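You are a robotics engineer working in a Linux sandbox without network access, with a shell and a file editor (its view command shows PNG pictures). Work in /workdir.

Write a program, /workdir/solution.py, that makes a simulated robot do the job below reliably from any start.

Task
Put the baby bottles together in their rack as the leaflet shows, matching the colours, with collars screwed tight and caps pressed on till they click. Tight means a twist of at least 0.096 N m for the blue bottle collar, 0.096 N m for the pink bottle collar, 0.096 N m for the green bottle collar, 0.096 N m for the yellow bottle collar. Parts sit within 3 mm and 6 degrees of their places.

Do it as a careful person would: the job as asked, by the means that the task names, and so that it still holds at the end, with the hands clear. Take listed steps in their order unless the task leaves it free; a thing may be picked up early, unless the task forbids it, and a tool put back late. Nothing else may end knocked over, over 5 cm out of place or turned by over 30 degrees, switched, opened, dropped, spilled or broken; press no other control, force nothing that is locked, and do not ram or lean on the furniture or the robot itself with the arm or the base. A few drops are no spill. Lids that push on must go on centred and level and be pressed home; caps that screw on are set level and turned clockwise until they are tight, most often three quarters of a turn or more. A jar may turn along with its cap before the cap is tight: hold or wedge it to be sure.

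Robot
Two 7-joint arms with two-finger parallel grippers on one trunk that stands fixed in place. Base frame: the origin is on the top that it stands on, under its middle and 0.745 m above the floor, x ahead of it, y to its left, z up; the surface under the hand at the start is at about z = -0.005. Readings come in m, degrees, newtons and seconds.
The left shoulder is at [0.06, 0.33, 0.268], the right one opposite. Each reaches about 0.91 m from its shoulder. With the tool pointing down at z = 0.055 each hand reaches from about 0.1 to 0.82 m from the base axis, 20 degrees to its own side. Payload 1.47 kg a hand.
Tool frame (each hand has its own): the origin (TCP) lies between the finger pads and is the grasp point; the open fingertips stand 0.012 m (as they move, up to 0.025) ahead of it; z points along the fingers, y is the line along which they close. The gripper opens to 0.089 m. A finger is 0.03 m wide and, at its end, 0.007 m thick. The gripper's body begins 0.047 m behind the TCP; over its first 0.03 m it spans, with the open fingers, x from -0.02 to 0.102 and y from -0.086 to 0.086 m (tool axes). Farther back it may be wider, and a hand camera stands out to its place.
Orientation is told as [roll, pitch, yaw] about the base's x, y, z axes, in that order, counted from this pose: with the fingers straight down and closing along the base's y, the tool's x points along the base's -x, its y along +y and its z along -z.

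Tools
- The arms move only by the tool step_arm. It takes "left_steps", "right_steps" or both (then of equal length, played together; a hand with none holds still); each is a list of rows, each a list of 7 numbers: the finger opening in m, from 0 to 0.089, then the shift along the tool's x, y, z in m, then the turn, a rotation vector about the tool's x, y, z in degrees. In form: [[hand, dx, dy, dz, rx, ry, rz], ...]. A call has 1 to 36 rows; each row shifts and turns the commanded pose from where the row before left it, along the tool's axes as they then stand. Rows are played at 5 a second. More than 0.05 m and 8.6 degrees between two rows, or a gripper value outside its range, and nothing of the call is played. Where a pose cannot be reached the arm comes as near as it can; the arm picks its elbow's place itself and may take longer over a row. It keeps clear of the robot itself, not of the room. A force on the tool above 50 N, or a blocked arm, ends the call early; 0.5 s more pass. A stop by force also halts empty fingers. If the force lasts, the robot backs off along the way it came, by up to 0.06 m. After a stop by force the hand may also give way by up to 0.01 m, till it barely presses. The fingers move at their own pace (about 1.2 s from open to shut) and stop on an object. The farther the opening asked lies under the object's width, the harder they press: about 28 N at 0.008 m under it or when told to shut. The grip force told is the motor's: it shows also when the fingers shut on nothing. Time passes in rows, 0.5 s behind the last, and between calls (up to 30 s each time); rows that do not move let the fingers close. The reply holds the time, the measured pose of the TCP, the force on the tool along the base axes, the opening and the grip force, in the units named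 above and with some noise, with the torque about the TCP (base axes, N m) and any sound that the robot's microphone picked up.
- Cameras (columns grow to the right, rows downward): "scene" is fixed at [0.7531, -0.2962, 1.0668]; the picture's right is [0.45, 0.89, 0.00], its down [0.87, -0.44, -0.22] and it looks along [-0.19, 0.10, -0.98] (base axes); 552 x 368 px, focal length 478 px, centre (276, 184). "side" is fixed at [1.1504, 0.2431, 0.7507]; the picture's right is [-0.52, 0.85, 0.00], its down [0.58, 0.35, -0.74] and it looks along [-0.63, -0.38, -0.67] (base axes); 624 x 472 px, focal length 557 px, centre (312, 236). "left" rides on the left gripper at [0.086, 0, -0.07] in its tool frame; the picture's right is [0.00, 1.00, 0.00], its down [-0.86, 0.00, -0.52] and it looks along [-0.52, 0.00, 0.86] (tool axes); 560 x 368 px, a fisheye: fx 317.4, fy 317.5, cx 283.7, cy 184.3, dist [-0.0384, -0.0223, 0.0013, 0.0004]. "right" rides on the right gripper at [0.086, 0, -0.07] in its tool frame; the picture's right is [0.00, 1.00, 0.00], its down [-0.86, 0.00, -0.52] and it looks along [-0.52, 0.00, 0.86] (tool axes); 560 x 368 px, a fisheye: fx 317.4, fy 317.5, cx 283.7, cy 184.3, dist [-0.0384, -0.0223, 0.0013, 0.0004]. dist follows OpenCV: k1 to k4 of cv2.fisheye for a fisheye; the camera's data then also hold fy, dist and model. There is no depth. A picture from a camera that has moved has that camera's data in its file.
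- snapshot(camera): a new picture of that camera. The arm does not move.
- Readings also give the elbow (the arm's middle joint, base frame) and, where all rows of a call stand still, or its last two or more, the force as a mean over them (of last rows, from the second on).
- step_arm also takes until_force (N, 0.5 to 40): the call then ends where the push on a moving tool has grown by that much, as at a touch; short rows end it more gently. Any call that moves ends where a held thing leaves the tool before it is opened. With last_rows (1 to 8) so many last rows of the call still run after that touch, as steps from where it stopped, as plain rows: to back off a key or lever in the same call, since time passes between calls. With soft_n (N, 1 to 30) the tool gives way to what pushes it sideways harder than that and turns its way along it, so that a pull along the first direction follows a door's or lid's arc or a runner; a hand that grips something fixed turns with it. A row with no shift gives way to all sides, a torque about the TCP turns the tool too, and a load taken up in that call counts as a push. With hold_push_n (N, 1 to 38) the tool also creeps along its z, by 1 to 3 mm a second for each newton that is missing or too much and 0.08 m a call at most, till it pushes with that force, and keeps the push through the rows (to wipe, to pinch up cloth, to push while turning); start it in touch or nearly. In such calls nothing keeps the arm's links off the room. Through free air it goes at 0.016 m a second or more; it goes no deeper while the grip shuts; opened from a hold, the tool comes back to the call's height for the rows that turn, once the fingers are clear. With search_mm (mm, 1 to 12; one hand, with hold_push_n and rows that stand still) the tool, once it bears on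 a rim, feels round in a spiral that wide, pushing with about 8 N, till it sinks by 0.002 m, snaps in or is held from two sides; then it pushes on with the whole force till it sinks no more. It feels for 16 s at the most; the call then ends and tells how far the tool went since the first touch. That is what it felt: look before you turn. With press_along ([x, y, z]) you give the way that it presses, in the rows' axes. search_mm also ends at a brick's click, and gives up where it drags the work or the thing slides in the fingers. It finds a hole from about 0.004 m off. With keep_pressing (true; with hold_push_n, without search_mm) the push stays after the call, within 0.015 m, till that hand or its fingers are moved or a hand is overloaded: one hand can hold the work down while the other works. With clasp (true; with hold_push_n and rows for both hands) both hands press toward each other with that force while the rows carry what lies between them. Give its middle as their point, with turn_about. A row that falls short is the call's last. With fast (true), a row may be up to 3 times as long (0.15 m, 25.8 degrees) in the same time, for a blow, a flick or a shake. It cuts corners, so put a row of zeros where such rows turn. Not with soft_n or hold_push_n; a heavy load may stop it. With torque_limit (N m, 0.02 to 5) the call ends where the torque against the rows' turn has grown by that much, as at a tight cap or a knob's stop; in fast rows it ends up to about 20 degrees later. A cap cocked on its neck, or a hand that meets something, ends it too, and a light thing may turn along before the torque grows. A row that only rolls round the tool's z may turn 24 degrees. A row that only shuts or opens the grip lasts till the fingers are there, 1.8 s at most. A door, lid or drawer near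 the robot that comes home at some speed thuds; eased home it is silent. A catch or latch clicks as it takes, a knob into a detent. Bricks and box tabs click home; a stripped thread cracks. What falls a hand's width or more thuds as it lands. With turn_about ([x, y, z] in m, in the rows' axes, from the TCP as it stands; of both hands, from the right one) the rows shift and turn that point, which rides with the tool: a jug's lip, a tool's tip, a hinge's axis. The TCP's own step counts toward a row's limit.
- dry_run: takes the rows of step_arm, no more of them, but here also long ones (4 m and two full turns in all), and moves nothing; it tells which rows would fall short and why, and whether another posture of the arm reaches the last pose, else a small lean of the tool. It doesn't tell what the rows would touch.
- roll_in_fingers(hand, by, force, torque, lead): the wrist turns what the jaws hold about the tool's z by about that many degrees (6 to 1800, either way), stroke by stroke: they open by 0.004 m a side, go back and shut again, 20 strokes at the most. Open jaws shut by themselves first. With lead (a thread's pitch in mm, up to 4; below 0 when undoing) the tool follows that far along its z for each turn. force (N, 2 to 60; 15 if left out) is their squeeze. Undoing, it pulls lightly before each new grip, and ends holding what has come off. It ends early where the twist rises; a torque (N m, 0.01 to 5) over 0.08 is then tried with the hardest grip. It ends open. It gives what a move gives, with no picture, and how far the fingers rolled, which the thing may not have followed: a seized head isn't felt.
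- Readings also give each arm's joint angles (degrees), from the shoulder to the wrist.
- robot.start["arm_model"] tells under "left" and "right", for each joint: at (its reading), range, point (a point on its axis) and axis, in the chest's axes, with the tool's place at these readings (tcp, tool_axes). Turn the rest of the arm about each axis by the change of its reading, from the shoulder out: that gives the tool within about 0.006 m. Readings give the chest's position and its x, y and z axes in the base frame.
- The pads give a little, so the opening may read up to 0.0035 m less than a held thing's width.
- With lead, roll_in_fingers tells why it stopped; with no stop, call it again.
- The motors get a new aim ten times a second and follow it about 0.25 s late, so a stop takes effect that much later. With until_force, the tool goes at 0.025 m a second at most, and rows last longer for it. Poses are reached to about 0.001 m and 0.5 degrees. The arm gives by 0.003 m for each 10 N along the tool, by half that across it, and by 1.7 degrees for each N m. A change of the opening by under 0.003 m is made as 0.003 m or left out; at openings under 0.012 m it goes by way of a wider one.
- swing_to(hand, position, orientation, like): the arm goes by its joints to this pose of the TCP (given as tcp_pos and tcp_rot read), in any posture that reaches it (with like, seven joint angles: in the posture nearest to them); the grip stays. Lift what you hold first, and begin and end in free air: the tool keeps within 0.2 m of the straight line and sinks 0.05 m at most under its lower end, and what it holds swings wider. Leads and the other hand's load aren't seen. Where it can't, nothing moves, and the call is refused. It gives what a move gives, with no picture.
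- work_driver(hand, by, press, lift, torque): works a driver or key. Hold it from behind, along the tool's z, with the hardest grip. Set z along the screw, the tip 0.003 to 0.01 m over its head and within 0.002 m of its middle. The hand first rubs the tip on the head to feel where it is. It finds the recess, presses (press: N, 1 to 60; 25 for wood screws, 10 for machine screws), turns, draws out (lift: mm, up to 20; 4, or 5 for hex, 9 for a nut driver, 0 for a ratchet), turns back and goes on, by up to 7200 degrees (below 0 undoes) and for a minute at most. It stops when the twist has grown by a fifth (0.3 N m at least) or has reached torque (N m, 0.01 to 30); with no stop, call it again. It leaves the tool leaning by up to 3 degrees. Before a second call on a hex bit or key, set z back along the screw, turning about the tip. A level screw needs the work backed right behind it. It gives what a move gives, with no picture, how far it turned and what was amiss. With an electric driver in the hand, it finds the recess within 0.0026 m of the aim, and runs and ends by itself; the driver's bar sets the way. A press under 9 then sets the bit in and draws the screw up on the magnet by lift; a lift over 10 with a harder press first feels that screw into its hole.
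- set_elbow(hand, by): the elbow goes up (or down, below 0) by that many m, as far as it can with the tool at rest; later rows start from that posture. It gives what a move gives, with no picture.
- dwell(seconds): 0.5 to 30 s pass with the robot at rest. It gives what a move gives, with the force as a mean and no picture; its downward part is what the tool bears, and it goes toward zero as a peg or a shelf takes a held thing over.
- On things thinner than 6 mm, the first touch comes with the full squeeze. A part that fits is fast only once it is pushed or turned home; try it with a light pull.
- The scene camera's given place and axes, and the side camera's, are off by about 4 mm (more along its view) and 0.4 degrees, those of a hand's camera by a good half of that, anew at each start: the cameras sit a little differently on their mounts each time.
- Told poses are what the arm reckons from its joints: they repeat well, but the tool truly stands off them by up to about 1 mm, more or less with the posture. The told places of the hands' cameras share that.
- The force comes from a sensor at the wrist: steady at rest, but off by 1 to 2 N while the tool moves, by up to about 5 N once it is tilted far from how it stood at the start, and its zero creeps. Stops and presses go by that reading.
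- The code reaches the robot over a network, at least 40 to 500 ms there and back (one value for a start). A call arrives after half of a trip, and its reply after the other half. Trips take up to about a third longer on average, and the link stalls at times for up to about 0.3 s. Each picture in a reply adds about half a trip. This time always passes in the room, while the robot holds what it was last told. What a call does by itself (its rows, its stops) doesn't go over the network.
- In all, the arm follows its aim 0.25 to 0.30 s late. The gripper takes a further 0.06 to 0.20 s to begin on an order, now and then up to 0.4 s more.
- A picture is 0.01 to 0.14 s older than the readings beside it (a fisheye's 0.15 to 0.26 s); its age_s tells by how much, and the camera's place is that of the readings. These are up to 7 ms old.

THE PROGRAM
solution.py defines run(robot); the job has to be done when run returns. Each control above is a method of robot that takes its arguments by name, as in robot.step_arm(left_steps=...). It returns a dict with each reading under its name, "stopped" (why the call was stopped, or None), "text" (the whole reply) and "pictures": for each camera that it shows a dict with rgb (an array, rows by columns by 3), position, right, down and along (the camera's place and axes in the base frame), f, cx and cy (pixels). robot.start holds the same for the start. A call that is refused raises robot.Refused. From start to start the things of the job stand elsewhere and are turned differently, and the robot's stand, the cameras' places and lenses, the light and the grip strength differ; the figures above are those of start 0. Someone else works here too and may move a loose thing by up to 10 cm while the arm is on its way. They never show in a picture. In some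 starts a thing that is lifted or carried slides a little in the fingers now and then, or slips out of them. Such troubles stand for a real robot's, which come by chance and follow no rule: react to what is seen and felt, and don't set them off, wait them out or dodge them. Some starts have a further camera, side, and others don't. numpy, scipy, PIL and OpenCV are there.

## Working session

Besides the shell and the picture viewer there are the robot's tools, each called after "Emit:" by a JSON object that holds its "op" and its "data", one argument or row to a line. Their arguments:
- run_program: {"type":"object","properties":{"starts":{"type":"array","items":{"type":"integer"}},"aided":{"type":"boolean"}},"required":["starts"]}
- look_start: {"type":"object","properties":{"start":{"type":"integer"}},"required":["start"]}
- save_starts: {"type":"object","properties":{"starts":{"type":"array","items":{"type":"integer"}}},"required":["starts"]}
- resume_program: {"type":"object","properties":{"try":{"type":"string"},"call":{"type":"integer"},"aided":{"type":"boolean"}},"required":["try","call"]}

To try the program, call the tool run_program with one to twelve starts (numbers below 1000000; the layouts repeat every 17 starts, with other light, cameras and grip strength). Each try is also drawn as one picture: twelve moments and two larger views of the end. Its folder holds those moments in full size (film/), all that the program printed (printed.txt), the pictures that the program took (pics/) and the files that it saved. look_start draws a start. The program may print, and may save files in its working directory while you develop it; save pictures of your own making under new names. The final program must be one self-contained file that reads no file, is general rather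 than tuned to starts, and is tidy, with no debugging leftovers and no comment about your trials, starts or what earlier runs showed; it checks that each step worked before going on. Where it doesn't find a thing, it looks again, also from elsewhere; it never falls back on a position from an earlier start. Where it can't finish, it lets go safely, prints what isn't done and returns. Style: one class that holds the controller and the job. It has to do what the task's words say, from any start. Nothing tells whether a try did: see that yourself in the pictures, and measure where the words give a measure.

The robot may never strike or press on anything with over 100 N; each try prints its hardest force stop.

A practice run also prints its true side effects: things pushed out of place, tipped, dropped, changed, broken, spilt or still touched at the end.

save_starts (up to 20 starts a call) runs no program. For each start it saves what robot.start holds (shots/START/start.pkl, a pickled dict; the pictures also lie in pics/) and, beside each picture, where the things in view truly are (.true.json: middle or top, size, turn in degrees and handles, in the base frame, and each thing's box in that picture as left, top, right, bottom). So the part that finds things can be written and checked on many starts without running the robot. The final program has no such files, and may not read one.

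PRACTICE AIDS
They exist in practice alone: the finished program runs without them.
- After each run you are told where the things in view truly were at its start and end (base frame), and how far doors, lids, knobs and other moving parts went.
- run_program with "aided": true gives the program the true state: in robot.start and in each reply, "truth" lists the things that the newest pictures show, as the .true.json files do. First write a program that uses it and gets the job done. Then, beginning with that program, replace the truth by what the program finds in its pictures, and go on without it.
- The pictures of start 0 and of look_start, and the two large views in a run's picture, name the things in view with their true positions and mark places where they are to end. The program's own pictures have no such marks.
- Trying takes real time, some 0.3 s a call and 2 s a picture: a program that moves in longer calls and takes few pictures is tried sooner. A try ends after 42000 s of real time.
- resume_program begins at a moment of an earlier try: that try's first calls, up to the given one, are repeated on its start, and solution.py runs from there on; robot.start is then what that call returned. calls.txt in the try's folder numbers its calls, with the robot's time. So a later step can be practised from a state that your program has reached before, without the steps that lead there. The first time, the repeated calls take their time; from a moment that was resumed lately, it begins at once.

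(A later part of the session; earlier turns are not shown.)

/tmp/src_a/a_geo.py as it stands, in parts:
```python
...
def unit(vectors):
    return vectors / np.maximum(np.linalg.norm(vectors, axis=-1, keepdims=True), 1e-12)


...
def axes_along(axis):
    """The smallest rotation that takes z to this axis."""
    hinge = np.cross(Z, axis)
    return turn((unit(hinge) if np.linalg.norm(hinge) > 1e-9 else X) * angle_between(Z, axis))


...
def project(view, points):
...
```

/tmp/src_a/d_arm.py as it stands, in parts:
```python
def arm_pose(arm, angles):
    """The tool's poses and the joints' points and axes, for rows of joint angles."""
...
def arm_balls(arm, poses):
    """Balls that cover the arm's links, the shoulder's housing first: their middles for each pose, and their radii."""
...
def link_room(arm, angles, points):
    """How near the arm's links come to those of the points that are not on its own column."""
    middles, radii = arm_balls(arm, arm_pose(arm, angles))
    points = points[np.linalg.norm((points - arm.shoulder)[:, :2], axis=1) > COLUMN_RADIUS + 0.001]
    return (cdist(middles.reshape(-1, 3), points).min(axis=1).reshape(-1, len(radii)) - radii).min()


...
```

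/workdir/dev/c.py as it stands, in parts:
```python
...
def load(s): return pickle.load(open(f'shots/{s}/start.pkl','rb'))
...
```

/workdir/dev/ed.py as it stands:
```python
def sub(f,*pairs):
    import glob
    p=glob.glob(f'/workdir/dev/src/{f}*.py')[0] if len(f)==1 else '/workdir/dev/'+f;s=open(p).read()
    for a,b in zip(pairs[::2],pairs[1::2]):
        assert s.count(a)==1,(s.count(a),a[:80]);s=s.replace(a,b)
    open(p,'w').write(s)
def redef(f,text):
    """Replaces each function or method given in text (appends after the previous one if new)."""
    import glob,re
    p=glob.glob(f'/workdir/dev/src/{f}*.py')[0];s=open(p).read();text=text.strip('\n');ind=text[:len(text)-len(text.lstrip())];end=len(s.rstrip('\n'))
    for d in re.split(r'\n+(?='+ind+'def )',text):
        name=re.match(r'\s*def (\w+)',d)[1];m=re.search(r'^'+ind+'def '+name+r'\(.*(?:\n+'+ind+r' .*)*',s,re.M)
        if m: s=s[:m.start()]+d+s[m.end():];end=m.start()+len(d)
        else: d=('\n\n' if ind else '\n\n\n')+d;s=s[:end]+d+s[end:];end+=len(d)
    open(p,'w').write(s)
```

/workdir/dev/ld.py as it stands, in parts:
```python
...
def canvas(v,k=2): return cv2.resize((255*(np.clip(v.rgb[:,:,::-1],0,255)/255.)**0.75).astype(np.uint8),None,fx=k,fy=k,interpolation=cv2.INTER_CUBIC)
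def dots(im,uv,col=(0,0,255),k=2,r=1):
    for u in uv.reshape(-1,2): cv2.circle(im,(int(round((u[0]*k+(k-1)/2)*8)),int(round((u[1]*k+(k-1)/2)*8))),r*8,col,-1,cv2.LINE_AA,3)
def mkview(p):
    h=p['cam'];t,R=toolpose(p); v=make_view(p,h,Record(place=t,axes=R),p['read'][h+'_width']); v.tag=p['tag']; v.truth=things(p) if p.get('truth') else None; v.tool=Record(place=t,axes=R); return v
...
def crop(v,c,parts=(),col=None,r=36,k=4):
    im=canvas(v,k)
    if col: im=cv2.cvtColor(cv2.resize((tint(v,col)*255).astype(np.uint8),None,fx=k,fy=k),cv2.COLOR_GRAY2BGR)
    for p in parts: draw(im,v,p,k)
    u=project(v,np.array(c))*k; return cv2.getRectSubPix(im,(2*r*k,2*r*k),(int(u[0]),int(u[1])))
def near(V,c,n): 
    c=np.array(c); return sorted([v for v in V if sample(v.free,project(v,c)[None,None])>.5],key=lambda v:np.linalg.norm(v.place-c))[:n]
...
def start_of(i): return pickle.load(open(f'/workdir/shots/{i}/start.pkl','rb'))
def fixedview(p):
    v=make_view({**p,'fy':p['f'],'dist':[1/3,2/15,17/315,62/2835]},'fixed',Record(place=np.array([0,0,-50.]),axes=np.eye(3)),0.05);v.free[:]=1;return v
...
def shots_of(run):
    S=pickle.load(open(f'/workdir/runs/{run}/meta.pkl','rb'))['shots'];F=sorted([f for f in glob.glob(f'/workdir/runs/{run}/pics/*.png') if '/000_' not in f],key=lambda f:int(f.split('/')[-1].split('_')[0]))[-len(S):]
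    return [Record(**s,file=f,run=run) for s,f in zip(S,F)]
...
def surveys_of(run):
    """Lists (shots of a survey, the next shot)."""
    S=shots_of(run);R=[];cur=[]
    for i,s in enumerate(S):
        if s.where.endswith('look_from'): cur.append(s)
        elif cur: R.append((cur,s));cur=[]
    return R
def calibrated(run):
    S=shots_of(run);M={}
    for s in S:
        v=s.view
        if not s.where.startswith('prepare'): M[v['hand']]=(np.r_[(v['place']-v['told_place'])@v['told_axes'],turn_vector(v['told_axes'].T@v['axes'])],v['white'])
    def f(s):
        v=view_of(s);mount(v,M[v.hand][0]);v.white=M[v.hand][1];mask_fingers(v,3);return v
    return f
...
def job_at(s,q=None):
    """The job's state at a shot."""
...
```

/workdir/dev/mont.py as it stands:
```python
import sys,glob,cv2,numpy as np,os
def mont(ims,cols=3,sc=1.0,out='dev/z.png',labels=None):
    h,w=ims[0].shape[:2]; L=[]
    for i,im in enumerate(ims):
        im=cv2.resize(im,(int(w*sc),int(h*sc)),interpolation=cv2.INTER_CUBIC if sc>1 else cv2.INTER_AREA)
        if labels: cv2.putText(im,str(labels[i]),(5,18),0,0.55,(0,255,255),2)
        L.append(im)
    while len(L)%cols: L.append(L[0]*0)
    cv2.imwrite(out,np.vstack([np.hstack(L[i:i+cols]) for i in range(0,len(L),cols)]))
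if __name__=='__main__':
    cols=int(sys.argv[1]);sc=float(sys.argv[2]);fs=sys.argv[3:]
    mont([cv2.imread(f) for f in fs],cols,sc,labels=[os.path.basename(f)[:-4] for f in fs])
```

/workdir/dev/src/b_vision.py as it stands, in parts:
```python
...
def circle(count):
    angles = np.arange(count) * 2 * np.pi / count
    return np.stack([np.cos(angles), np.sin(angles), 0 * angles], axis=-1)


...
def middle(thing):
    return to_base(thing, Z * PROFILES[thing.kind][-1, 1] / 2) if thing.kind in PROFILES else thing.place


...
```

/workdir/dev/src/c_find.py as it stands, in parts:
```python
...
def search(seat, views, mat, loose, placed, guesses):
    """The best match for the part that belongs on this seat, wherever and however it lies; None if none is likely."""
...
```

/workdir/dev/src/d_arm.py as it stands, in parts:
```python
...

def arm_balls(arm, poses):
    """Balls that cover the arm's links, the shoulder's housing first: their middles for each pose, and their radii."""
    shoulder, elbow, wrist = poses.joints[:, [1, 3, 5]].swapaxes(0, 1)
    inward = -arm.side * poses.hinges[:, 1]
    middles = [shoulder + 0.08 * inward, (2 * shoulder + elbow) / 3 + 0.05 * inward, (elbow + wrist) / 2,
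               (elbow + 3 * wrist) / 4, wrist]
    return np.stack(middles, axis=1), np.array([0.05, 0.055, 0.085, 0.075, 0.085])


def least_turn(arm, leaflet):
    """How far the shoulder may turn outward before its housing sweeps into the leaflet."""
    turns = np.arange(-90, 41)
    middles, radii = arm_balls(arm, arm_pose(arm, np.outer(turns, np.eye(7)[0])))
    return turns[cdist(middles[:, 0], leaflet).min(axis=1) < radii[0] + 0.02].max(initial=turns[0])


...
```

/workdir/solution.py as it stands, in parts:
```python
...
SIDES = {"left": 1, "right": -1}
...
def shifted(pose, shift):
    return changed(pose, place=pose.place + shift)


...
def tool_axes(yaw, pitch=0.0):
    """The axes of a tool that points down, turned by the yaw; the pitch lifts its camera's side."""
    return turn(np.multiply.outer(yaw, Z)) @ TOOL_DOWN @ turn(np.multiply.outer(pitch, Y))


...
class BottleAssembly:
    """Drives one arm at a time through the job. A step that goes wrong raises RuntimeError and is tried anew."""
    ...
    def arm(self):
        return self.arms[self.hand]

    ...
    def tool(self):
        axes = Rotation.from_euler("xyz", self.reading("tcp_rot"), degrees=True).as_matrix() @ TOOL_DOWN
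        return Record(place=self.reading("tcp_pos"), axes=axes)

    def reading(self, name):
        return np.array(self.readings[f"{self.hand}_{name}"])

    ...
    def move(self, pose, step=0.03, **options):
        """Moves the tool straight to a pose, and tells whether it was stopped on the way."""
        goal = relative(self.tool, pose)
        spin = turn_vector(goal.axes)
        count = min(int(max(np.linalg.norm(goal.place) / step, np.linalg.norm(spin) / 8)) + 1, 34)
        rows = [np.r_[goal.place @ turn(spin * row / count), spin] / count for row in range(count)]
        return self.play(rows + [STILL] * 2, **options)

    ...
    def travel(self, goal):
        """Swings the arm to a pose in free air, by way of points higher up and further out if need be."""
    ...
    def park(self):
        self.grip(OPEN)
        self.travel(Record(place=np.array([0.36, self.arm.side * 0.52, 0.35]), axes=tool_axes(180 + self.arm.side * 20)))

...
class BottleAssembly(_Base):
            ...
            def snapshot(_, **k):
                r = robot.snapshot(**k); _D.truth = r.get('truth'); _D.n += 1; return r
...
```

View /workdir/dev/z.png

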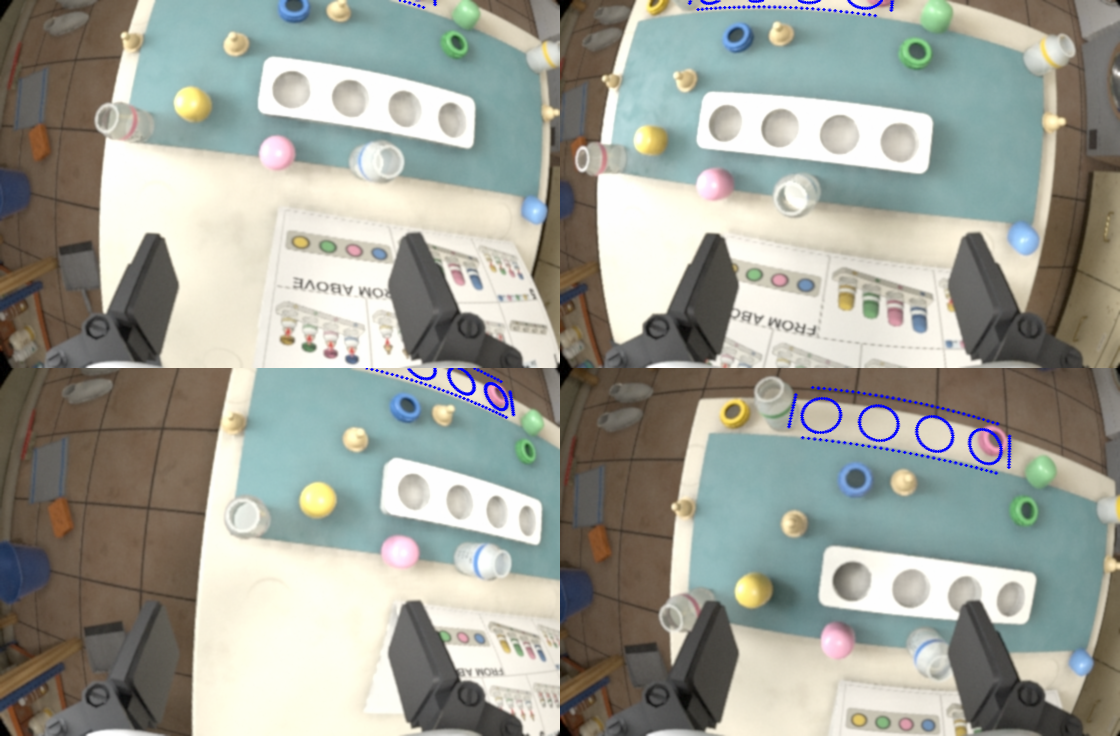

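```bash
cd /workdir && cat dev/t_rack.py; echo ----; cat dev/t_rack0.py; echo ----; cat dev/t_lay.py; ls shots | wc -l; ls shots | tr '\n' ' '
```

```text
exec(open('dev/ld.py').read())
rng=np.random.default_rng(0)
for run in sys.argv[1:]:
    S=shots_of(run);med=np.median([s.rack.place for s in S if s.rack],axis=0);o=[];bad=[];sc=[]
    for i,s in enumerate(S):
        if s.where.endswith('take_aim'): V=[view_of(s)]
        elif s.where=='examine' and S[i-1].where=='examine': V=[view_of(S[i-1]),view_of(s)]
        else: continue
        r0=changed(s.rack,place=med);n,f=(fit(r0,V,(0.005,0.005,0,0,0,2),R,s.parts) for R in ((4,3,2,2),(16,10,6,3,2,2)));sc.append(n.score)
        dn,df,d0=(np.linalg.norm(x.place-med)*1000 for x in (n,f,s.rack))
        if dn>2.2 or d0>2.5 or n.score<.5 or (df>3 and f.score>n.score-.05): o.append(f'{s.n} {s.job[0][:3]} {len(V)} was {d0:.1f} near {n.score:.2f}/{dn:.1f} far {f.score:.2f}/{df:.1f}')
        bad.append(fit(shifted(r0,circle(16)[rng.integers(16)]*rng.uniform(.015,.1)),V,(0.005,0.005,0,0,0,2),(4,3,2,2),s.parts).score)
    print(run,'scores',np.percentile(sc,[0,10,50]).round(2),'displaced',np.percentile(bad,[50,90,100]).round(2));print('  '+'\n  '.join(o))
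----
exec(open('dev/ld.py').read())
from scipy.optimize import least_squares
def hidden(v,p):
    h=p['cam'];w=p['read'][h+'_width'];t,R=toolpose(p)
    m=np.zeros(v.rgb.shape[:2],np.uint8)
    for b in finger_blocks(w):
        cv2.fillConvexPoly(m,cv2.convexHull(project(v,t+grid(*[np.linspace(*l,4) for l in b])@R.T).astype(np.int32)),1)
    v.free=1-cv2.dilate(m,np.ones((15,15))).astype(np.float32)
def coarse(views):
    xs,ys=np.arange(0.2,0.9,0.002),np.arange(-0.6,0.6,0.002)
    P=grid(xs,ys,[0.03]).reshape(len(xs),len(ys),3)
    num=0;den=0
    for v in views:
        u=project(v,P);f=sample(v.free,u);c=sample(v.rgb,u)
        num=num+f*np.clip((c[...,1]+c[...,2]-2*c[...,0])/(c.sum(2)+30)*20+0.5,-1,1);den=den+f
    teal=(num/(den+0.01)).astype(np.float32)
    best=[]
    g=grid(*[np.arange(-90,91)*0.002]*2)
    for yaw in range(-44,45,2):
        l=np.abs(g@turn(Z*yaw)[:2,:2]); d=np.maximum(l[:,1]-0.153,l[:,0]-0.036).reshape(181,181)
        i=(d<0)&(d>-0.01);o=(d>0)&(d<0.012)
        s=cv2.filter2D(teal,-1,(o/o.sum()-i/i.sum()).astype(np.float32))
        k=np.unravel_index(s.argmax(),s.shape);best.append((s[k],xs[k[0]],ys[k[1]],yaw))
    return max(best)
th=np.linspace(0,2*np.pi,32,endpoint=False);ring=np.stack([np.cos(th),np.sin(th),0*th],1)
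def model(x):
    pitch,r,hl,hw=x[4:8]
    P=[Y*pitch*(i-1.5)+r*ring for i in range(4)];N=[-ring]*4
    for s in (1,-1):
        P.append(grid([s*hw],np.linspace(-.14,.14,30),[0]));N.append(np.tile(s*X,(30,1)))
        P.append(grid(np.linspace(-.024,.024,8),[s*hl],[0]));N.append(np.tile(s*Y,(8,1)))
    R=turn(Z*x[3]);return x[:3]+np.concatenate(P)@R.T,np.concatenate(N)@R.T
def edges(v,P,N,rng):
    u=project(v,P);t=project(v,P+1e-4*np.cross(Z,N))-u;n=unit(np.stack([t[:,1],-t[:,0]],1));n*=np.sign(((project(v,P+1e-4*N)-u)*n).sum(1))[:,None]
    o=np.arange(-rng-.75,rng+.76,0.125);Q=u[:,None]+o[None,:,None]*n[:,None]
    S=cv2.remap(v.rgb[...,0],Q.astype(np.float32),None,cv2.INTER_CUBIC);g=S[:,:-12]-S[:,12:];k=g.argmax(1)
    return u+o[6:-6][k][:,None]*n,n,(g.max(1)>6)&(sample(v.free,Q).min(1)>0.9)
for st in (0,4,6):
    S=[p for p in pickle.load(open(f'runs/013_start{st}/shots.pkl','rb')) if p['cam']!='scene']
    V=[make_view(p,p['cam'],0) for p in S]
    for v,p in zip(V,S): hidden(v,p)
    c=coarse(V[1:2]);print(c)
    x=np.r_[c[1],c[2],0.03,c[3],0.078,0.026,0.153,0.036,np.zeros(12)]
    def setv(x):
        for v in V: mount(v,x[8:14] if v.hand=='left' else x[14:20])
    for rng in (10,8,6,4,3,2,2,2):
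        setv(x);E=[edges(v,*model(x),rng) for v in V]
        def res(x):
            setv(x);P=model(x)[0]
            return np.concatenate([((project(v,P)-e)*n).sum(1)[ok] for v,(e,n,ok) in zip(V,E)]+[x[8:]/np.tile([.002]*3+[.25]*3,2)*0.3]+[(x[4:8]-[.078,.026,.153,.036])*(1e4 if rng>5 else 0)])
        r=least_squares(res,x,loss='cauchy',f_scale=rng/5,x_scale='jac');x=r.x
    print(st,x[:8],'\n',x[8:14],x[14:],np.median(abs(r.fun)))
    print([round(float(np.median(abs(((project(v,model(x)[0])-e)*n).sum(1)[ok]))),2) for v,(e,n,ok) in zip(V,E)])
ims=[]
for v in V: im=canvas(v);dots(im,project(v,model(x)[0]));ims.append(im)
mont([ims[i] for i in (1,4,9,12)],2,0.8)
----
exec(open('dev/ld.py').read())
import json
out={};ims=[]
for st in range(17):
    s=start_of(st);A=arms_of(s);V=[fixedview(s['pictures'][c]) for c in ('scene','side')]
    T=[]
    for f in glob.glob(f'shots/{st}/pics/*.true.json'):
        for t in things(dict(truth=json.load(open(f)))):
            if not any(t['name']==u['name'] and t['centre']==u['centre'] for u in T): T.append(t)
    mat=max(t['foot_top_z'][0] for t in T if t['tilt']==0)
    rack=fit(find_rack(V,mat+.026),V,[.02,.02,.001,0,0,5],(6,4,2,2))
    for v in V: v.white=white_of(rack,[v])
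    L=find_leaflet(V,rack);G=L.reshape(37,31,3);o=f'{st} n={len(T)} rack {rack.place.round(3)} {turn_vector(rack.axes)[2]:.0f}'
    for h,c in (('right',G[0,-1]),('left',G[-1,-1])):
        d=c[:2]-[.06,.33*SIDES[h]];o+=f' {h} r {np.hypot(*d):.3f} az {-SIDES[h]*np.degrees(np.arctan2(d[1],d[0])):.0f}'
    print(o);out[st]=dict(rack=rack,leaflet=L,truth=T)
    for h in SIDES:
        if (st,h) in ((0,'right'),(7,'right'),(7,'left'),(4,'left'),(9,'right'),(6,'left')):
            P=arm_pose(A[h],np.array([s[h+'_joint angles']]));y=P.hinges[0,1]*-SIDES[h];F=Record(place=P.joints[0,0],axes=np.array([np.cross(y,Z),y,Z]).T)
            for v in V[(st==7 and h=='right')*0+1:]+(V[:1] if st==7 else []):
                im=canvas(v,2);boxes(im,v,F,[((-.05,.05),(-.06,.12),(-.05,.05))],2);u=project(v,F.place)*2;ims.append(cv2.getRectSubPix(im,(400,400),(int(u[0]),int(max(u[1],100)))))
pickle.dump(out,open('dev/layouts.pkl','wb'));mont(ims,4,1)
17
0 1 10 11 12 13 14 15 16 2 3 4 5 6 7 8 9 
```

```bash
cd /workdir && for r in 019_start7 019_start15; do grep -n "leant" runs/$r/log.txt | cut -c1-260; grep SURVEY runs/$r/log.txt | head -1 | cut -c1-400; grep -B14 -m1 leant runs/$r/log.txt | grep -E "PLAN|^[0-9]" | cut -c1-220; done
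```

```text
384:316 t574.6 pick.approach.move r [0.7057, -0.1837, 0.029] [-0.1, -0.2, -165.4] F [-0.1, 0.0, 0.3] Tz 0.02 w 0.048 0.0 q [12, 52, 2, 74, -2, 55, -1]  ['the right upper arm leant on something, up to 17 N']
385:317 t575.7 pick.look r [0.7056, -0.1836, 0.029] [-0.1, -0.2, -165.4] F [-0.1, 0.1, 0.3] Tz 0.02 w 0.048 0.0 q [12, 52, 2, 74, -2, 55, -1]  ['the right upper arm leant on something, up to 16 N']
390:319 t578.6 pick.grip r [0.706, -0.1834, 0.0293] [-0.1, -0.1, -165.3] F [-0.2, -0.2, 0.0] Tz 0.02 w 0.0187 14.6 q [12, 52, 2, 73, -2, 55, -1]  ['the right upper arm leant on something, up to 17 N']
391:320 t580.3 pick.move r [0.7061, -0.1841, 0.049] [-0.1, -0.2, -165.3] F [0.1, 0.0, 0.0] Tz 0.0 w 0.0192 14.5 q [11, 50, 2, 73, -2, 57, -1]  ['the right upper arm leant on something, up to 17 N']
392:321 t582.5 pick.move r [0.7061, -0.1836, 0.2134] [-0.1, -0.1, -165.3] F [0.2, 0.1, -0.2] Tz 0.01 w 0.0192 13.9 q [12, 42, 2, 59, -1, 79, -1]  ['the right upper arm leant on something, up to 6 N']
SURVEY True rack  [ 0.4972 -0.1118  0.0301] tilt 0.0 score 0.87 yaw -15.04 [(array([-0.    , -0.0003, -0.005 , -0.1301,  0.0207, -0.036 ]), np.int64(-90)), (array([ 0.    ,  0.0044,  0.0036,  0.0383,  0.2299, -0.0405]), np.int64(12))]
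PLAN right teat tan [ 0.7072 -0.1833  0.0161] tilt 0.0 score 0.70 ERR [-0.8  0.7  0.1] truetilt 0 yaw -58.0 lean 0 cost 1 room 0.0130 direct True
309 t558.6 pick.grip r [0.4671, -0.2264, 0.2039] [0.0, 0.2, 85.5] F [-0.1, -0.1, -0.1] Tz 0.0 w 0.048 0.1 q [12, -8, 3, 130, 0, 58, 109]  
310 t561.8 pick.travel.swing r [0.708, -0.1838, 0.2123] [-0.2, -0.2, -164.9] F [-0.2, 0.1, 0.1] Tz 0.01 w 0.048 0.0 q [12, 43, 2, 58, -1, 80, -2]  
313 t569.5 pick.approach.move r [0.7056, -0.1836, 0.0897] [0.3, 0.1, -164.9] F [-0.1, 0.3, -0.1] Tz 0.0 w 0.048 0.0 q [12, 46, 2, 72, -2, 61, -1]  
316 t574.6 pick.approach.move r [0.7057, -0.1837, 0.029] [-0.1, -0.2, -165.4] F [-0.1, 0.0, 0.3] Tz 0.02 w 0.048 0.0 q [12, 52, 2, 74, -2, 55, -1]  ['the right upper arm leant on something, up to 17 N']
227:188 t331.9 pick.approach.move r [0.6396, -0.4083, 0.0285] [0.4, 0.0, 164.8] F [-0.3, 0.1, -0.1] Tz 0.0 w 0.048 0.0 q [-5, 37, -3, 100, 2, 44, 6]  ['the right upper arm leant on something, up to 12 N']
SURVEY True rack  [ 0.4719 -0.049   0.0297] tilt 0.0 score 0.96 yaw -6.62 [(array([-0.0009,  0.0018, -0.0005, -0.2107,  0.1404, -0.1966]), np.int64(-90)), (array([-0.0008,  0.0041,  0.002 ,  0.0992,  0.0181, -0.0651]), np.int64(-3))]
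PLAN right teat tan [ 0.6406 -0.407   0.0157] tilt 0.0 score 0.76 ERR [0.6 1.  0.7] truetilt 0 yaw -97.0 lean 0 cost 0 room 0.0180 direct True
181 t316.9 pick.grip r [0.4848, 0.0681, 0.2038] [-0.1, -0.1, 93.3] F [-0.3, 0.1, 0.1] Tz 0.0 w 0.048 0.0 q [43, 23, 0, 91, 0, 66, 130]  
182 t320.2 pick.travel.swing r [0.641, -0.407, 0.1779] [-0.2, -0.1, 164.8] F [-0.3, 0.1, -0.2] Tz -0.01 w 0.048 0.0 q [-5, 25, -4, 92, 2, 63, 6]  
185 t326.6 pick.approach.move r [0.6395, -0.4085, 0.0884] [-0.1, -0.2, 165.3] F [-0.2, 0.0, 0.0] Tz 0.0 w 0.048 0.0 q [-5, 31, -3, 98, 2, 51, 5]  
188 t331.9 pick.approach.move r [0.6396, -0.4083, 0.0285] [0.4, 0.0, 164.8] F [-0.3, 0.1, -0.1] Tz 0.0 w 0.048 0.0 q [-5, 37, -3, 100, 2, 44, 6]  ['the right upper arm leant on something, up to 12 N']
```

```bash
cd /workdir && cat dev/src/*.py > solution.py && cat >> solution.py <<'E'

import pickle
def run(robot):
    j=BottleAssembly(robot);out=[]
    def snap(tag,*cams):
        for c in cams:
            robot.dwell(seconds=0.5);p=robot.snapshot(camera=c)['pictures'][c];out.append(dict(p,cam=c,tag=tag,read={k:v for k,v in j.readings.items() if k!='pictures'}))
    for j.hand in SIDES: j.move(shifted(j.tool, Z * max(0.34 - j.tool.place[2], 0)))
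    j.hand='left';j.park();j.hand='right';j.arm.least_turn=12
    j.travel(Record(place=np.array([0.708,-0.1838,0.2123]),axes=tool_axes(-165)))
    j.move(shifted(j.tool,-Z*0.12));print(j.reading('joint angles'),[l for l in j.readings['text'].split('\n') if 'leant' in l])
    snap('a','scene','side')
    j.hand='left'
    for p,yaw,pitch in (((0.42,0.1,0.36),45,-30),((0.3,0.1,0.42),70,-20),((0.55,0.1,0.25),45,-50)):
        try: j.travel(Record(place=np.array(p),axes=tool_axes(yaw+180,pitch)));snap('a','left')
        except Exception as e: print(e)
    pickle.dump(out,open('shots.pkl','wb'))
E
```

```text
(no output)
```

Emit:
{"op": "run_program", "data": {
  "starts": [7],
  "aided": true
}}

```text
start 7: the program ran to its end; ended at 25 s after 18 calls; force stops 0; side effects: none; picture: runs/020_start7/film.png
truly, at the start (base frame, m): blue baby bottle middle [0.397, -0.157, 0.054], turned -73.0 degrees; bottle teat middle [0.708, -0.184, 0.016], turned -58.0 degrees; pink baby bottle middle [0.402, 0.19, 0.02], turned 78.0 degrees; bottle teat middle [0.619, -0.185, 0.025], turned 75.0 degrees; green baby bottle middle [0.601, 0.109, 0.054], turned 174.0 degrees; bottle teat middle [0.574, -0.126, 0.025], turned 78.0 degrees; yellow baby bottle middle [0.434, -0.42, 0.054], turned -22.0 degrees; bottle teat middle [0.78, 0.127, 0.016], turned 137.0 degrees; blue bottle collar middle [0.608, -0.04, 0.014], turned -101.0 degrees; blue bottle cap middle [0.343, -0.356, 0.025], turned 88.0 degrees; pink bottle collar middle [0.444, -0.336, 0.014], turned -30.0 degrees; pink bottle cap middle [0.677, 0.192, 0.025], turned -125.0 degrees; green bottle collar middle [0.55, -0.259, 0.014], turned -146.0 degrees; green bottle cap middle [0.507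, -0.486, 0.025], turned -18.0 degrees; yellow bottle collar middle [0.568, 0.206, 0.014], turned 131.0 degrees; yellow bottle cap middle [0.748, -0.037, 0.016], turned -137.0 degrees
truly, at the end (base frame, m): blue baby bottle middle [0.397, -0.157, 0.054], turned -73.0 degrees; bottle teat middle [0.708, -0.184, 0.016], turned -58.0 degrees; pink baby bottle middle [0.402, 0.19, 0.02], turned 78.0 degrees; bottle teat middle [0.619, -0.185, 0.025], turned 75.0 degrees; green baby bottle middle [0.601, 0.109, 0.054], turned 174.0 degrees; bottle teat middle [0.574, -0.126, 0.025], turned 78.0 degrees; yellow baby bottle middle [0.434, -0.42, 0.054], turned -22.0 degrees; bottle teat middle [0.78, 0.127, 0.016], turned 137.0 degrees; blue bottle collar middle [0.608, -0.04, 0.014], turned -101.0 degrees; blue bottle cap middle [0.343, -0.356, 0.025], turned 88.0 degrees; pink bottle collar middle [0.444, -0.336, 0.014], turned -30.0 degrees; pink bottle cap middle [0.677, 0.192, 0.025], turned -125.0 degrees; green bottle collar middle [0.55, -0.259, 0.014], turned -146.0 degrees; green bottle cap middle [0.507, -0.486, 0.025], turned -18.0 degrees; yellow bottle collar middle [0.568, 0.206, 0.014], turned 131.0 degrees; yellow bottle cap middle [0.748, -0.037, 0.016], turned -137.0 degrees
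[12.6 46.4  0.2 71.7 -0.2 61.7 -2.1] []
```

```bash
cd /workdir && cat > dev/t_upper.py <<'E'
exec(open('dev/ld.py').read())
S=pickle.load(open('runs/020_start7/shots.pkl','rb'));j=job_at(shots_of('019_start7')[30]);arm=j.arms['right']
ims=[]
for p in S:
    v=mkview(p) if p['cam'] in SIDES else fixedview(p)
    P=arm_pose(arm,np.array([p['read']['right_joint angles']]));M,R=arm_balls(arm,P)
    im=canvas(v,2)
    for m,r in zip(M[0],R): dots(im,project(v,m+r*circle(60)@axes_along(unit(v.place-m)).T))
    G=j.leaflet.reshape(37,31,3);dots(im,project(v,np.vstack([G[0],G[-1],G[:,-1]])),(255,0,0))
    dots(im,project(v,np.linspace(P.joints[0,1],P.joints[0,3],11)),(0,255,0),r=2)
    ims.append(im)
print(P.joints[0],P.hinges[0],G[0,-1])
mont(ims,2,0.8)
E
python dev/t_upper.py
```

```text
Traceback (most recent call last):
  File "/workdir/dev/t_upper.py", line 2, in <module>
    S=pickle.load(open('runs/020_start7/shots.pkl','rb'));j=job_at(shots_of('019_start7')[30]);arm=j.arms['right']
                                                            ~~~~~~^^^^^^^^^^^^^^^^^^^^^^^^^^^^
  File "<string>", line 93, in job_at
AttributeError: Can't get attribute 'Refused' on <module '__main__' from '/workdir/dev/t_upper.py'>
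```

View /workdir/dev/z.png

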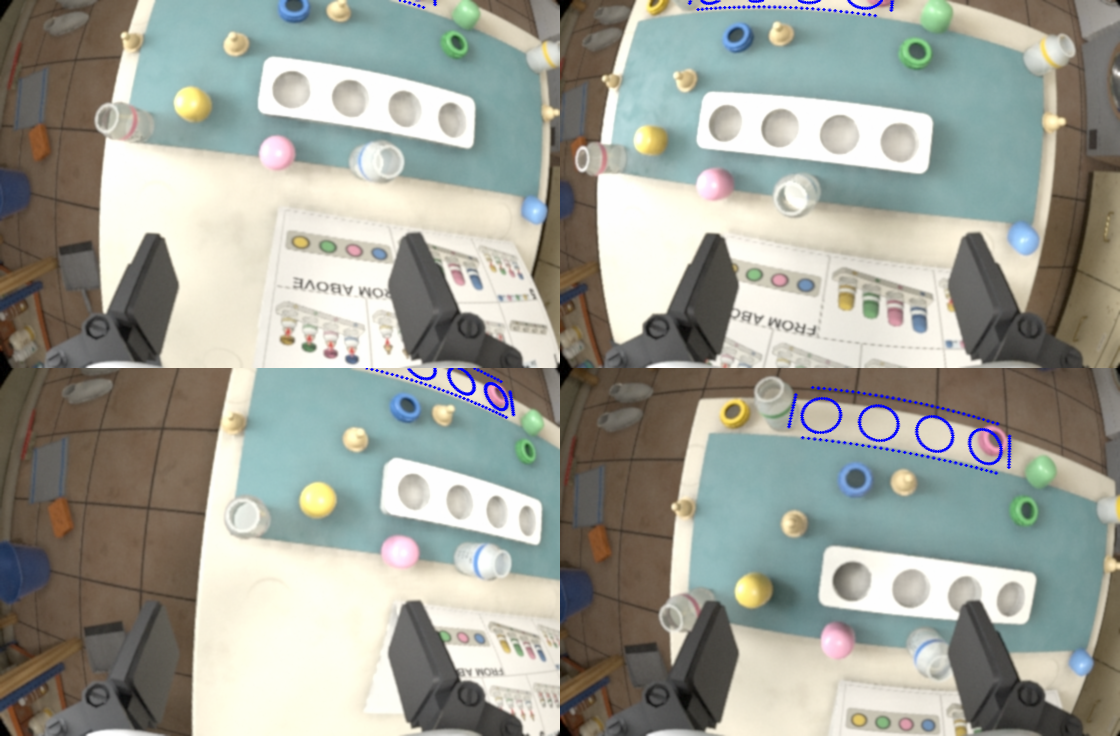

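```bash
cd /workdir && echo 'class Refused(Exception): pass' >> dev/ld.py && python dev/t_upper.py
```

```text
[[ 0.06   -0.33    0.2681]
 [ 0.06   -0.33    0.2681]
 [ 0.2671 -0.2837  0.4701]
 [ 0.3024 -0.2757  0.4321]
 [ 0.6325 -0.2008  0.3386]
 [ 0.6325 -0.2008  0.3386]
 [ 0.7067 -0.184   0.2417]] [[ 0.      0.      1.    ]
 [-0.2181  0.9759  0.    ]
 [ 0.7068  0.158   0.6896]
 [-0.2204  0.9754  0.0025]
 [ 0.8594  0.1954 -0.4725]
 [-0.222   0.975  -0.0007]
 [ 0.0018 -0.0003 -1.    ]] [ 0.1068 -0.2254  0.2644]
```

View /workdir/dev/z.png

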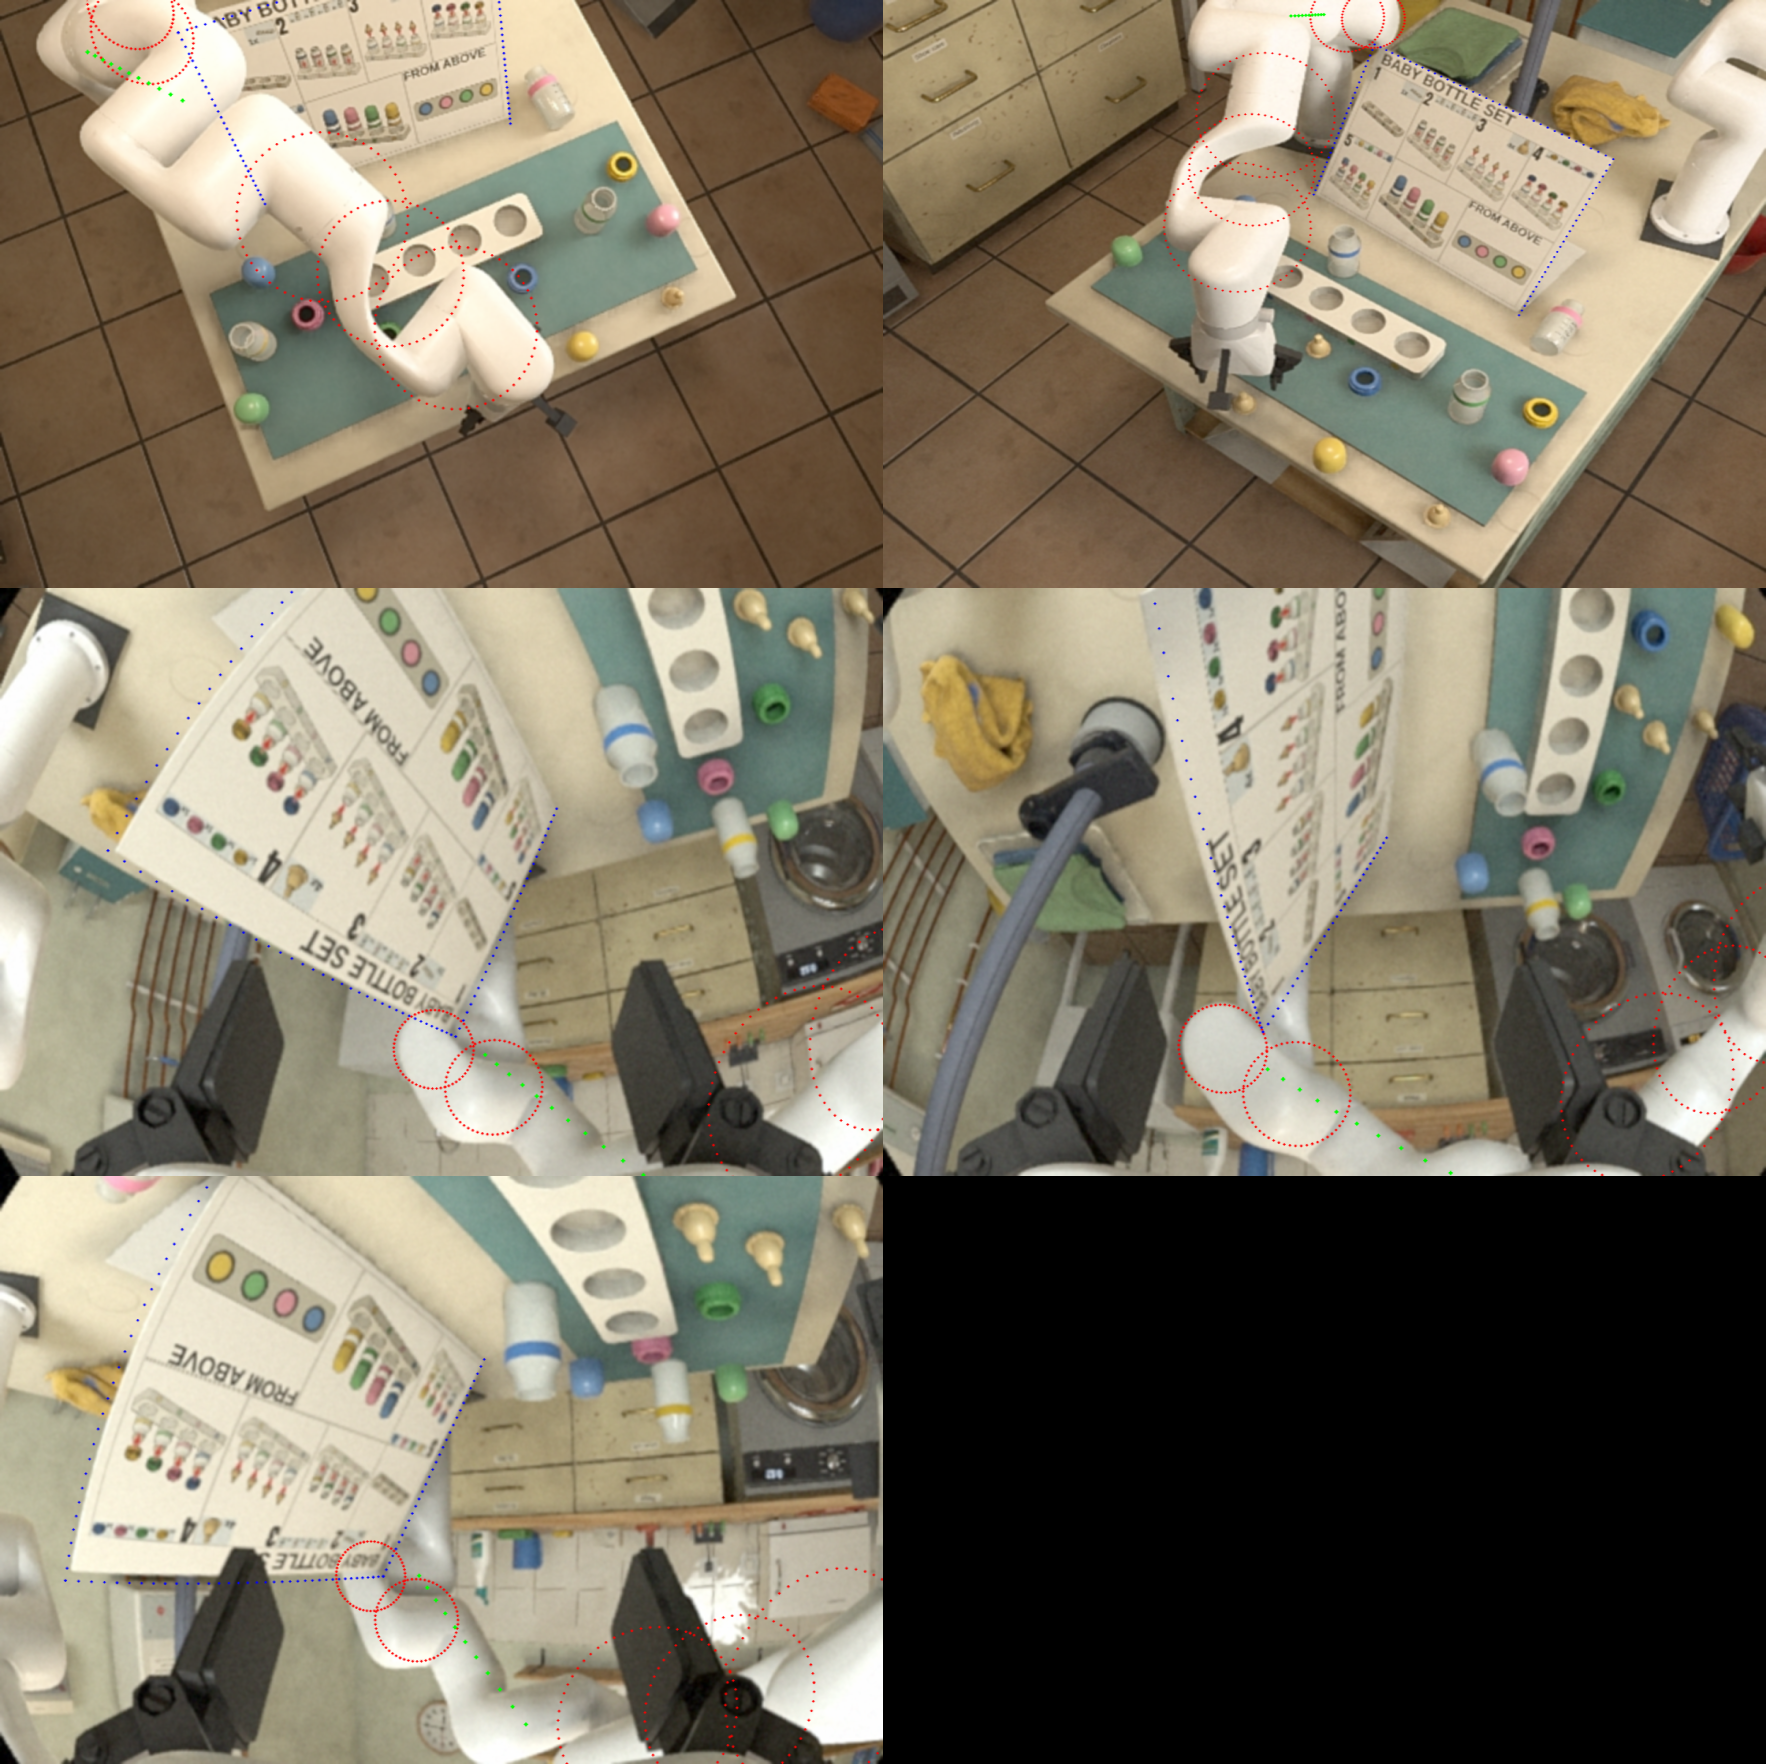

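```bash
cd /workdir && export OMP_NUM_THREADS=1 OPENBLAS_NUM_THREADS=1 && python - <<'E'
exec(open('dev/ed.py').read())
redef('d','''
def arm_balls(arm, poses):
    """Balls that cover the arm's links: their middles for each pose, and their radii."""
    shoulder, upper, elbow, wrist = poses.joints[:, [1, 2, 3, 5]].swapaxes(0, 1)
    inward, along = -arm.side * poses.hinges[:, 1], unit(upper - shoulder)
    middles = [shoulder + length * along + (0.08 - 0.3 * length) * inward for length in np.linspace(0, 0.125, 6)]
    middles += [(elbow + wrist) / 2, (elbow + 3 * wrist) / 4, wrist]
    return np.stack(middles, axis=1), np.array([0.055] * 6 + [0.085, 0.075, 0.085])
''')
E
cat > dev/t_lean.py <<'E'
exec(open('dev/ld.py').read())
import re
for run in sys.argv[1:]:
    St=pickle.load(open(f'runs/{run}/meta.pkl','rb'))['states'];s=pickle.loads(St[min(St)]);o=run
    for h in SIDES:
        arm=s['arms'][h];Q=[];C=[]
        for l in open(f'runs/{run}/log.txt'):
            m=re.search(r' %s \[.* q (\[[^]]*\])'%h[0],l)
            if m: Q.append(eval(m[1]));C.append('leant' in l)
        M,R=arm_balls(arm,arm_pose(arm,np.array(Q,float)));room=(cdist(M.reshape(-1,3),s['leaflet']).min(1).reshape(len(Q),-1)-R).min(1)*1000;C=np.array(C)
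        lt=[]
        for q2 in (0,30,45,60,70):
            t=np.arange(-90,61);A=np.zeros((len(t),7));A[:,0]=t;A[:,1]=q2;M,R=arm_balls(arm,arm_pose(arm,A));r=(cdist(M.reshape(-1,3),s['leaflet']).min(1).reshape(len(t),-1)-R)[:,:6].min(1);lt.append(int(t[r<.014].max(initial=-90)))
        o+=f' | {h} least {arm.least_turn} new {lt} maxq2 {max(q[1] for q in Q)} free min {room[~C].min():.1f} contact {room[C].round(1)}'
    print(o)
E
python dev/t_lean.py 016_start{0,1,2,3,4} 019_start{6,7,11,13,14,15,16}
```

```text
016_start0 | left least -90 new [-90, -90, -90, -90, -90] maxq2 73 free min 15.9 contact [] | right least -90 new [-90, -90, -90, -90, 39] maxq2 58 free min 24.2 contact []
016_start1 | left least -90 new [-90, -90, -90, -90, -90] maxq2 53 free min 69.4 contact [] | right least -2 new [-3, 2, 15, 41, 57] maxq2 44 free min 3.6 contact []
016_start2 | left least -90 new [-90, -90, -90, -90, -90] maxq2 44 free min 111.9 contact [] | right least -90 new [-90, -90, -90, -90, 20] maxq2 54 free min 18.0 contact []
016_start3 | left least 9 new [8, 14, 26, 47, 60] maxq2 47 free min -0.9 contact [] | right least -90 new [-90, -90, -90, -90, -90] maxq2 54 free min 71.9 contact []
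016_start4 | left least -90 new [-90, -90, -90, -90, -90] maxq2 52 free min 47.3 contact [] | right least -90 new [-90, -90, -90, -90, 11] maxq2 57 free min 41.1 contact []
019_start6 | left least -90 new [-90, -90, -90, -90, 32] maxq2 55 free min 3.4 contact [] | right least -90 new [-90, -90, -90, -90, -90] maxq2 61 free min 32.5 contact []
019_start7 | left least -90 new [-90, -90, -90, -90, -90] maxq2 71 free min 35.0 contact [] | right least 12 new [12, 16, 29, 57, 60] maxq2 53 free min -9.0 contact [-2.7 -2.7 -2.7 -1.4  4. ]
019_start11 | left least -25 new [-26, -26, -24, 28, 50] maxq2 48 free min 11.1 contact [] | right least -5 new [-6, -6, -6, 46, 60] maxq2 56 free min 13.3 contact []
019_start13 | left least -90 new [-90, -90, -90, -90, -90] maxq2 66 free min 12.8 contact [] | right least -90 new [-90, -90, -90, -90, -90] maxq2 69 free min 62.3 contact []
019_start14 | left least -90 new [-90, -90, -90, -90, 29] maxq2 47 free min 36.6 contact [] | right least -90 new [-90, -90, -90, -90, -90] maxq2 64 free min 46.2 contact []
019_start15 | left least -90 new [-90, -90, -90, -90, -90] maxq2 59 free min 50.6 contact [] | right least -3 new [-3, 2, 15, 42, 58] maxq2 42 free min 2.9 contact [2.9]
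019_start16 | left least -7 new [-8, -3, 10, 43, 58] maxq2 40 free min 14.1 contact [] | right least -90 new [-90, -90, -90, -90, -90] maxq2 54 free min 53.3 contact []
```

```bash
cd /workdir && export OMP_NUM_THREADS=1 OPENBLAS_NUM_THREADS=1 && python - <<'E'
exec(open('dev/ed.py').read())
sub('d','np.array([0.055] * 6 +','np.array([0.06] * 6 +')
redef('d','''
def least_turn(arm, leaflet):
    """How far the shoulder may turn outward before it sweeps into the leaflet."""
    turns = np.arange(-90, 41)
    return max((t for t in turns if link_room(arm, np.array([(t, 20, 0, 170, 0, 0, 0)]), leaflet) < 0.014), default=turns[0])
''')
E
grep -A17 -m1 SURVEY runs/019_start14/log.txt | cut -c1-150; python - <<'E'
exec(open('dev/ld.py').read())
print(start_of(0)['arm_model']['left'])
S=shots_of('019_start14');f=calibrated('019_start14');sv=surveys_of('019_start14')[0];V=[f(s) for s in sv[0]];j=job_at(sv[1])
p=[p for p in j.loose if p.kind=='bottle' and p.colour=='green'][0];print(p.place,p.axes[:,2])
mont([crop(v,middle(p),[p],r=80,k=3) for v in near(V,middle(p),3)],3,1)
E
```

```text
SURVEY True rack  [0.4977 0.0002 0.0307] tilt 0.0 score 0.98 yaw -0.33 [(array([ 0.0007,  0.0001,  0.0004, -0.0813,  0.1087,  0.0119]), np.int64(-90))
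     bottle blue [ 0.5683 -0.3093  0.0542] tilt 0.0 score 0.79 ERR [ 0.3 -0.3 -0.8] truetilt 0 yaw -158.0
     bottle pink [0.4568 0.2415 0.0542] tilt 0.0 score 0.80 ERR [-0.2  0.5 -0.8] truetilt 0 yaw 171.0
     bottle green [0.3305 0.2868 0.0207] tilt 89.8 score 0.73 ERR [-0.5 -0.2 -0.3] truetilt 90 yaw -97.0
     bottle yellow [ 0.37   -0.2845  0.0452] tilt 0.0 score 0.81 ERR [ 0.   0.5 -0.8] truetilt 0 yaw 9.0
     collar blue [0.6327 0.1635 0.0142] tilt 0.0 score 0.94 ERR [-0.3  0.5 -0.8] truetilt 0 yaw -113.0
     collar pink [ 0.7055 -0.092   0.0052] tilt 0.0 score 0.65 ERR [ 0.5  0.  -4.8] truetilt 13 yaw -1.0
     collar green [ 0.5196 -0.2047  0.0142] tilt 0.0 score 0.85 ERR [-0.4  0.3 -0.8] truetilt 0 yaw 46.0
     collar yellow [0.7319 0.0104 0.0052] tilt 0.0 score 0.94 ERR [-0.1  0.4 -0.8] truetilt 0 yaw 138.0
     cap blue [ 0.7177 -0.218   0.0167] tilt 0.0 score 0.86 ERR [-0.3 -0.  -0.3] truetilt 0 yaw -125.0
     cap pink [0.5592 0.2797 0.0257] tilt 0.0 score 0.90 ERR [-0.8 -0.3 -0.3] truetilt 0 yaw -162.0
     cap green [ 0.4769 -0.3267  0.0257] tilt 0.0 score 0.90 ERR [-0.1  0.3 -0.3] truetilt 0 yaw 135.0
     cap yellow [0.6863 0.3029 0.0257] tilt 0.4 score 0.85 ERR [-0.7 -0.1 -0.3] truetilt 0 yaw -143.0
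     teat tan [0.6548 0.0025 0.0257] tilt 0.0 score 0.85 ERR [-0.2  0.5 -0.3] truetilt 0 yaw 108.0
     teat tan [ 0.4235 -0.0362  0.0257] tilt 0.0 score 0.86 ERR [-0.5  0.8 -0.3] truetilt 0 yaw 158.0
     teat tan [ 0.5747 -0.021   0.0257] tilt 0.0 score 0.85 ERR [-0.3  1.  -0.3] truetilt 0 yaw -93.0
     teat tan [ 0.6822 -0.3082  0.0259] tilt 0.5 score 0.85 ERR [ 0.2  0.8 -0.1] truetilt 0 yaw 120.0
===== bottle blue call 52
{'at': [29.44, 12.71, 14.54, 85.33, -3.2, 82.35, -135.95], 'range': [[-175.0, 175.0], [-116.0, 118.0], [-175.0, 175.0], [-3.0, 181.0], [-175.0, 175.0], [-95.0, 178.0], [-175.0, 175.0]], 'point': [[0.06, 0.33, 0.0], [0.06, 0.33, 0.0], [0.1161, 0.2983, 0.2859], [0.1528, 0.2625, 0.2747], [0.4072, 0.0224, 0.3059], [0.4072, 0.0224, 0.3059], [0.4618, -0.0305, 0.2089]], 'axis': [[0.0, 0.0, -1.0], [0.4915, 0.8709, 0.0], [-0.1916, 0.1081, -0.9755], [0.689, 0.7226, -0.0552], [-0.7122, 0.6893, 0.1328], [0.6955, 0.7186, 0.0001], [-0.0003, 0.0001, 1.0]], 'slides': [False, False, False, False, False, False, False], 'tcp': [0.4618, -0.0305, 0.0591], 'tool_axes': [[-1.0, 0.0003, -0.0003], [0.0003, 1.0, -0.0001], [0.0003, -0.0001, -1.0]]}
[0.3796 0.2803 0.0206] [-0.9914  0.1309  0.0031]
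```

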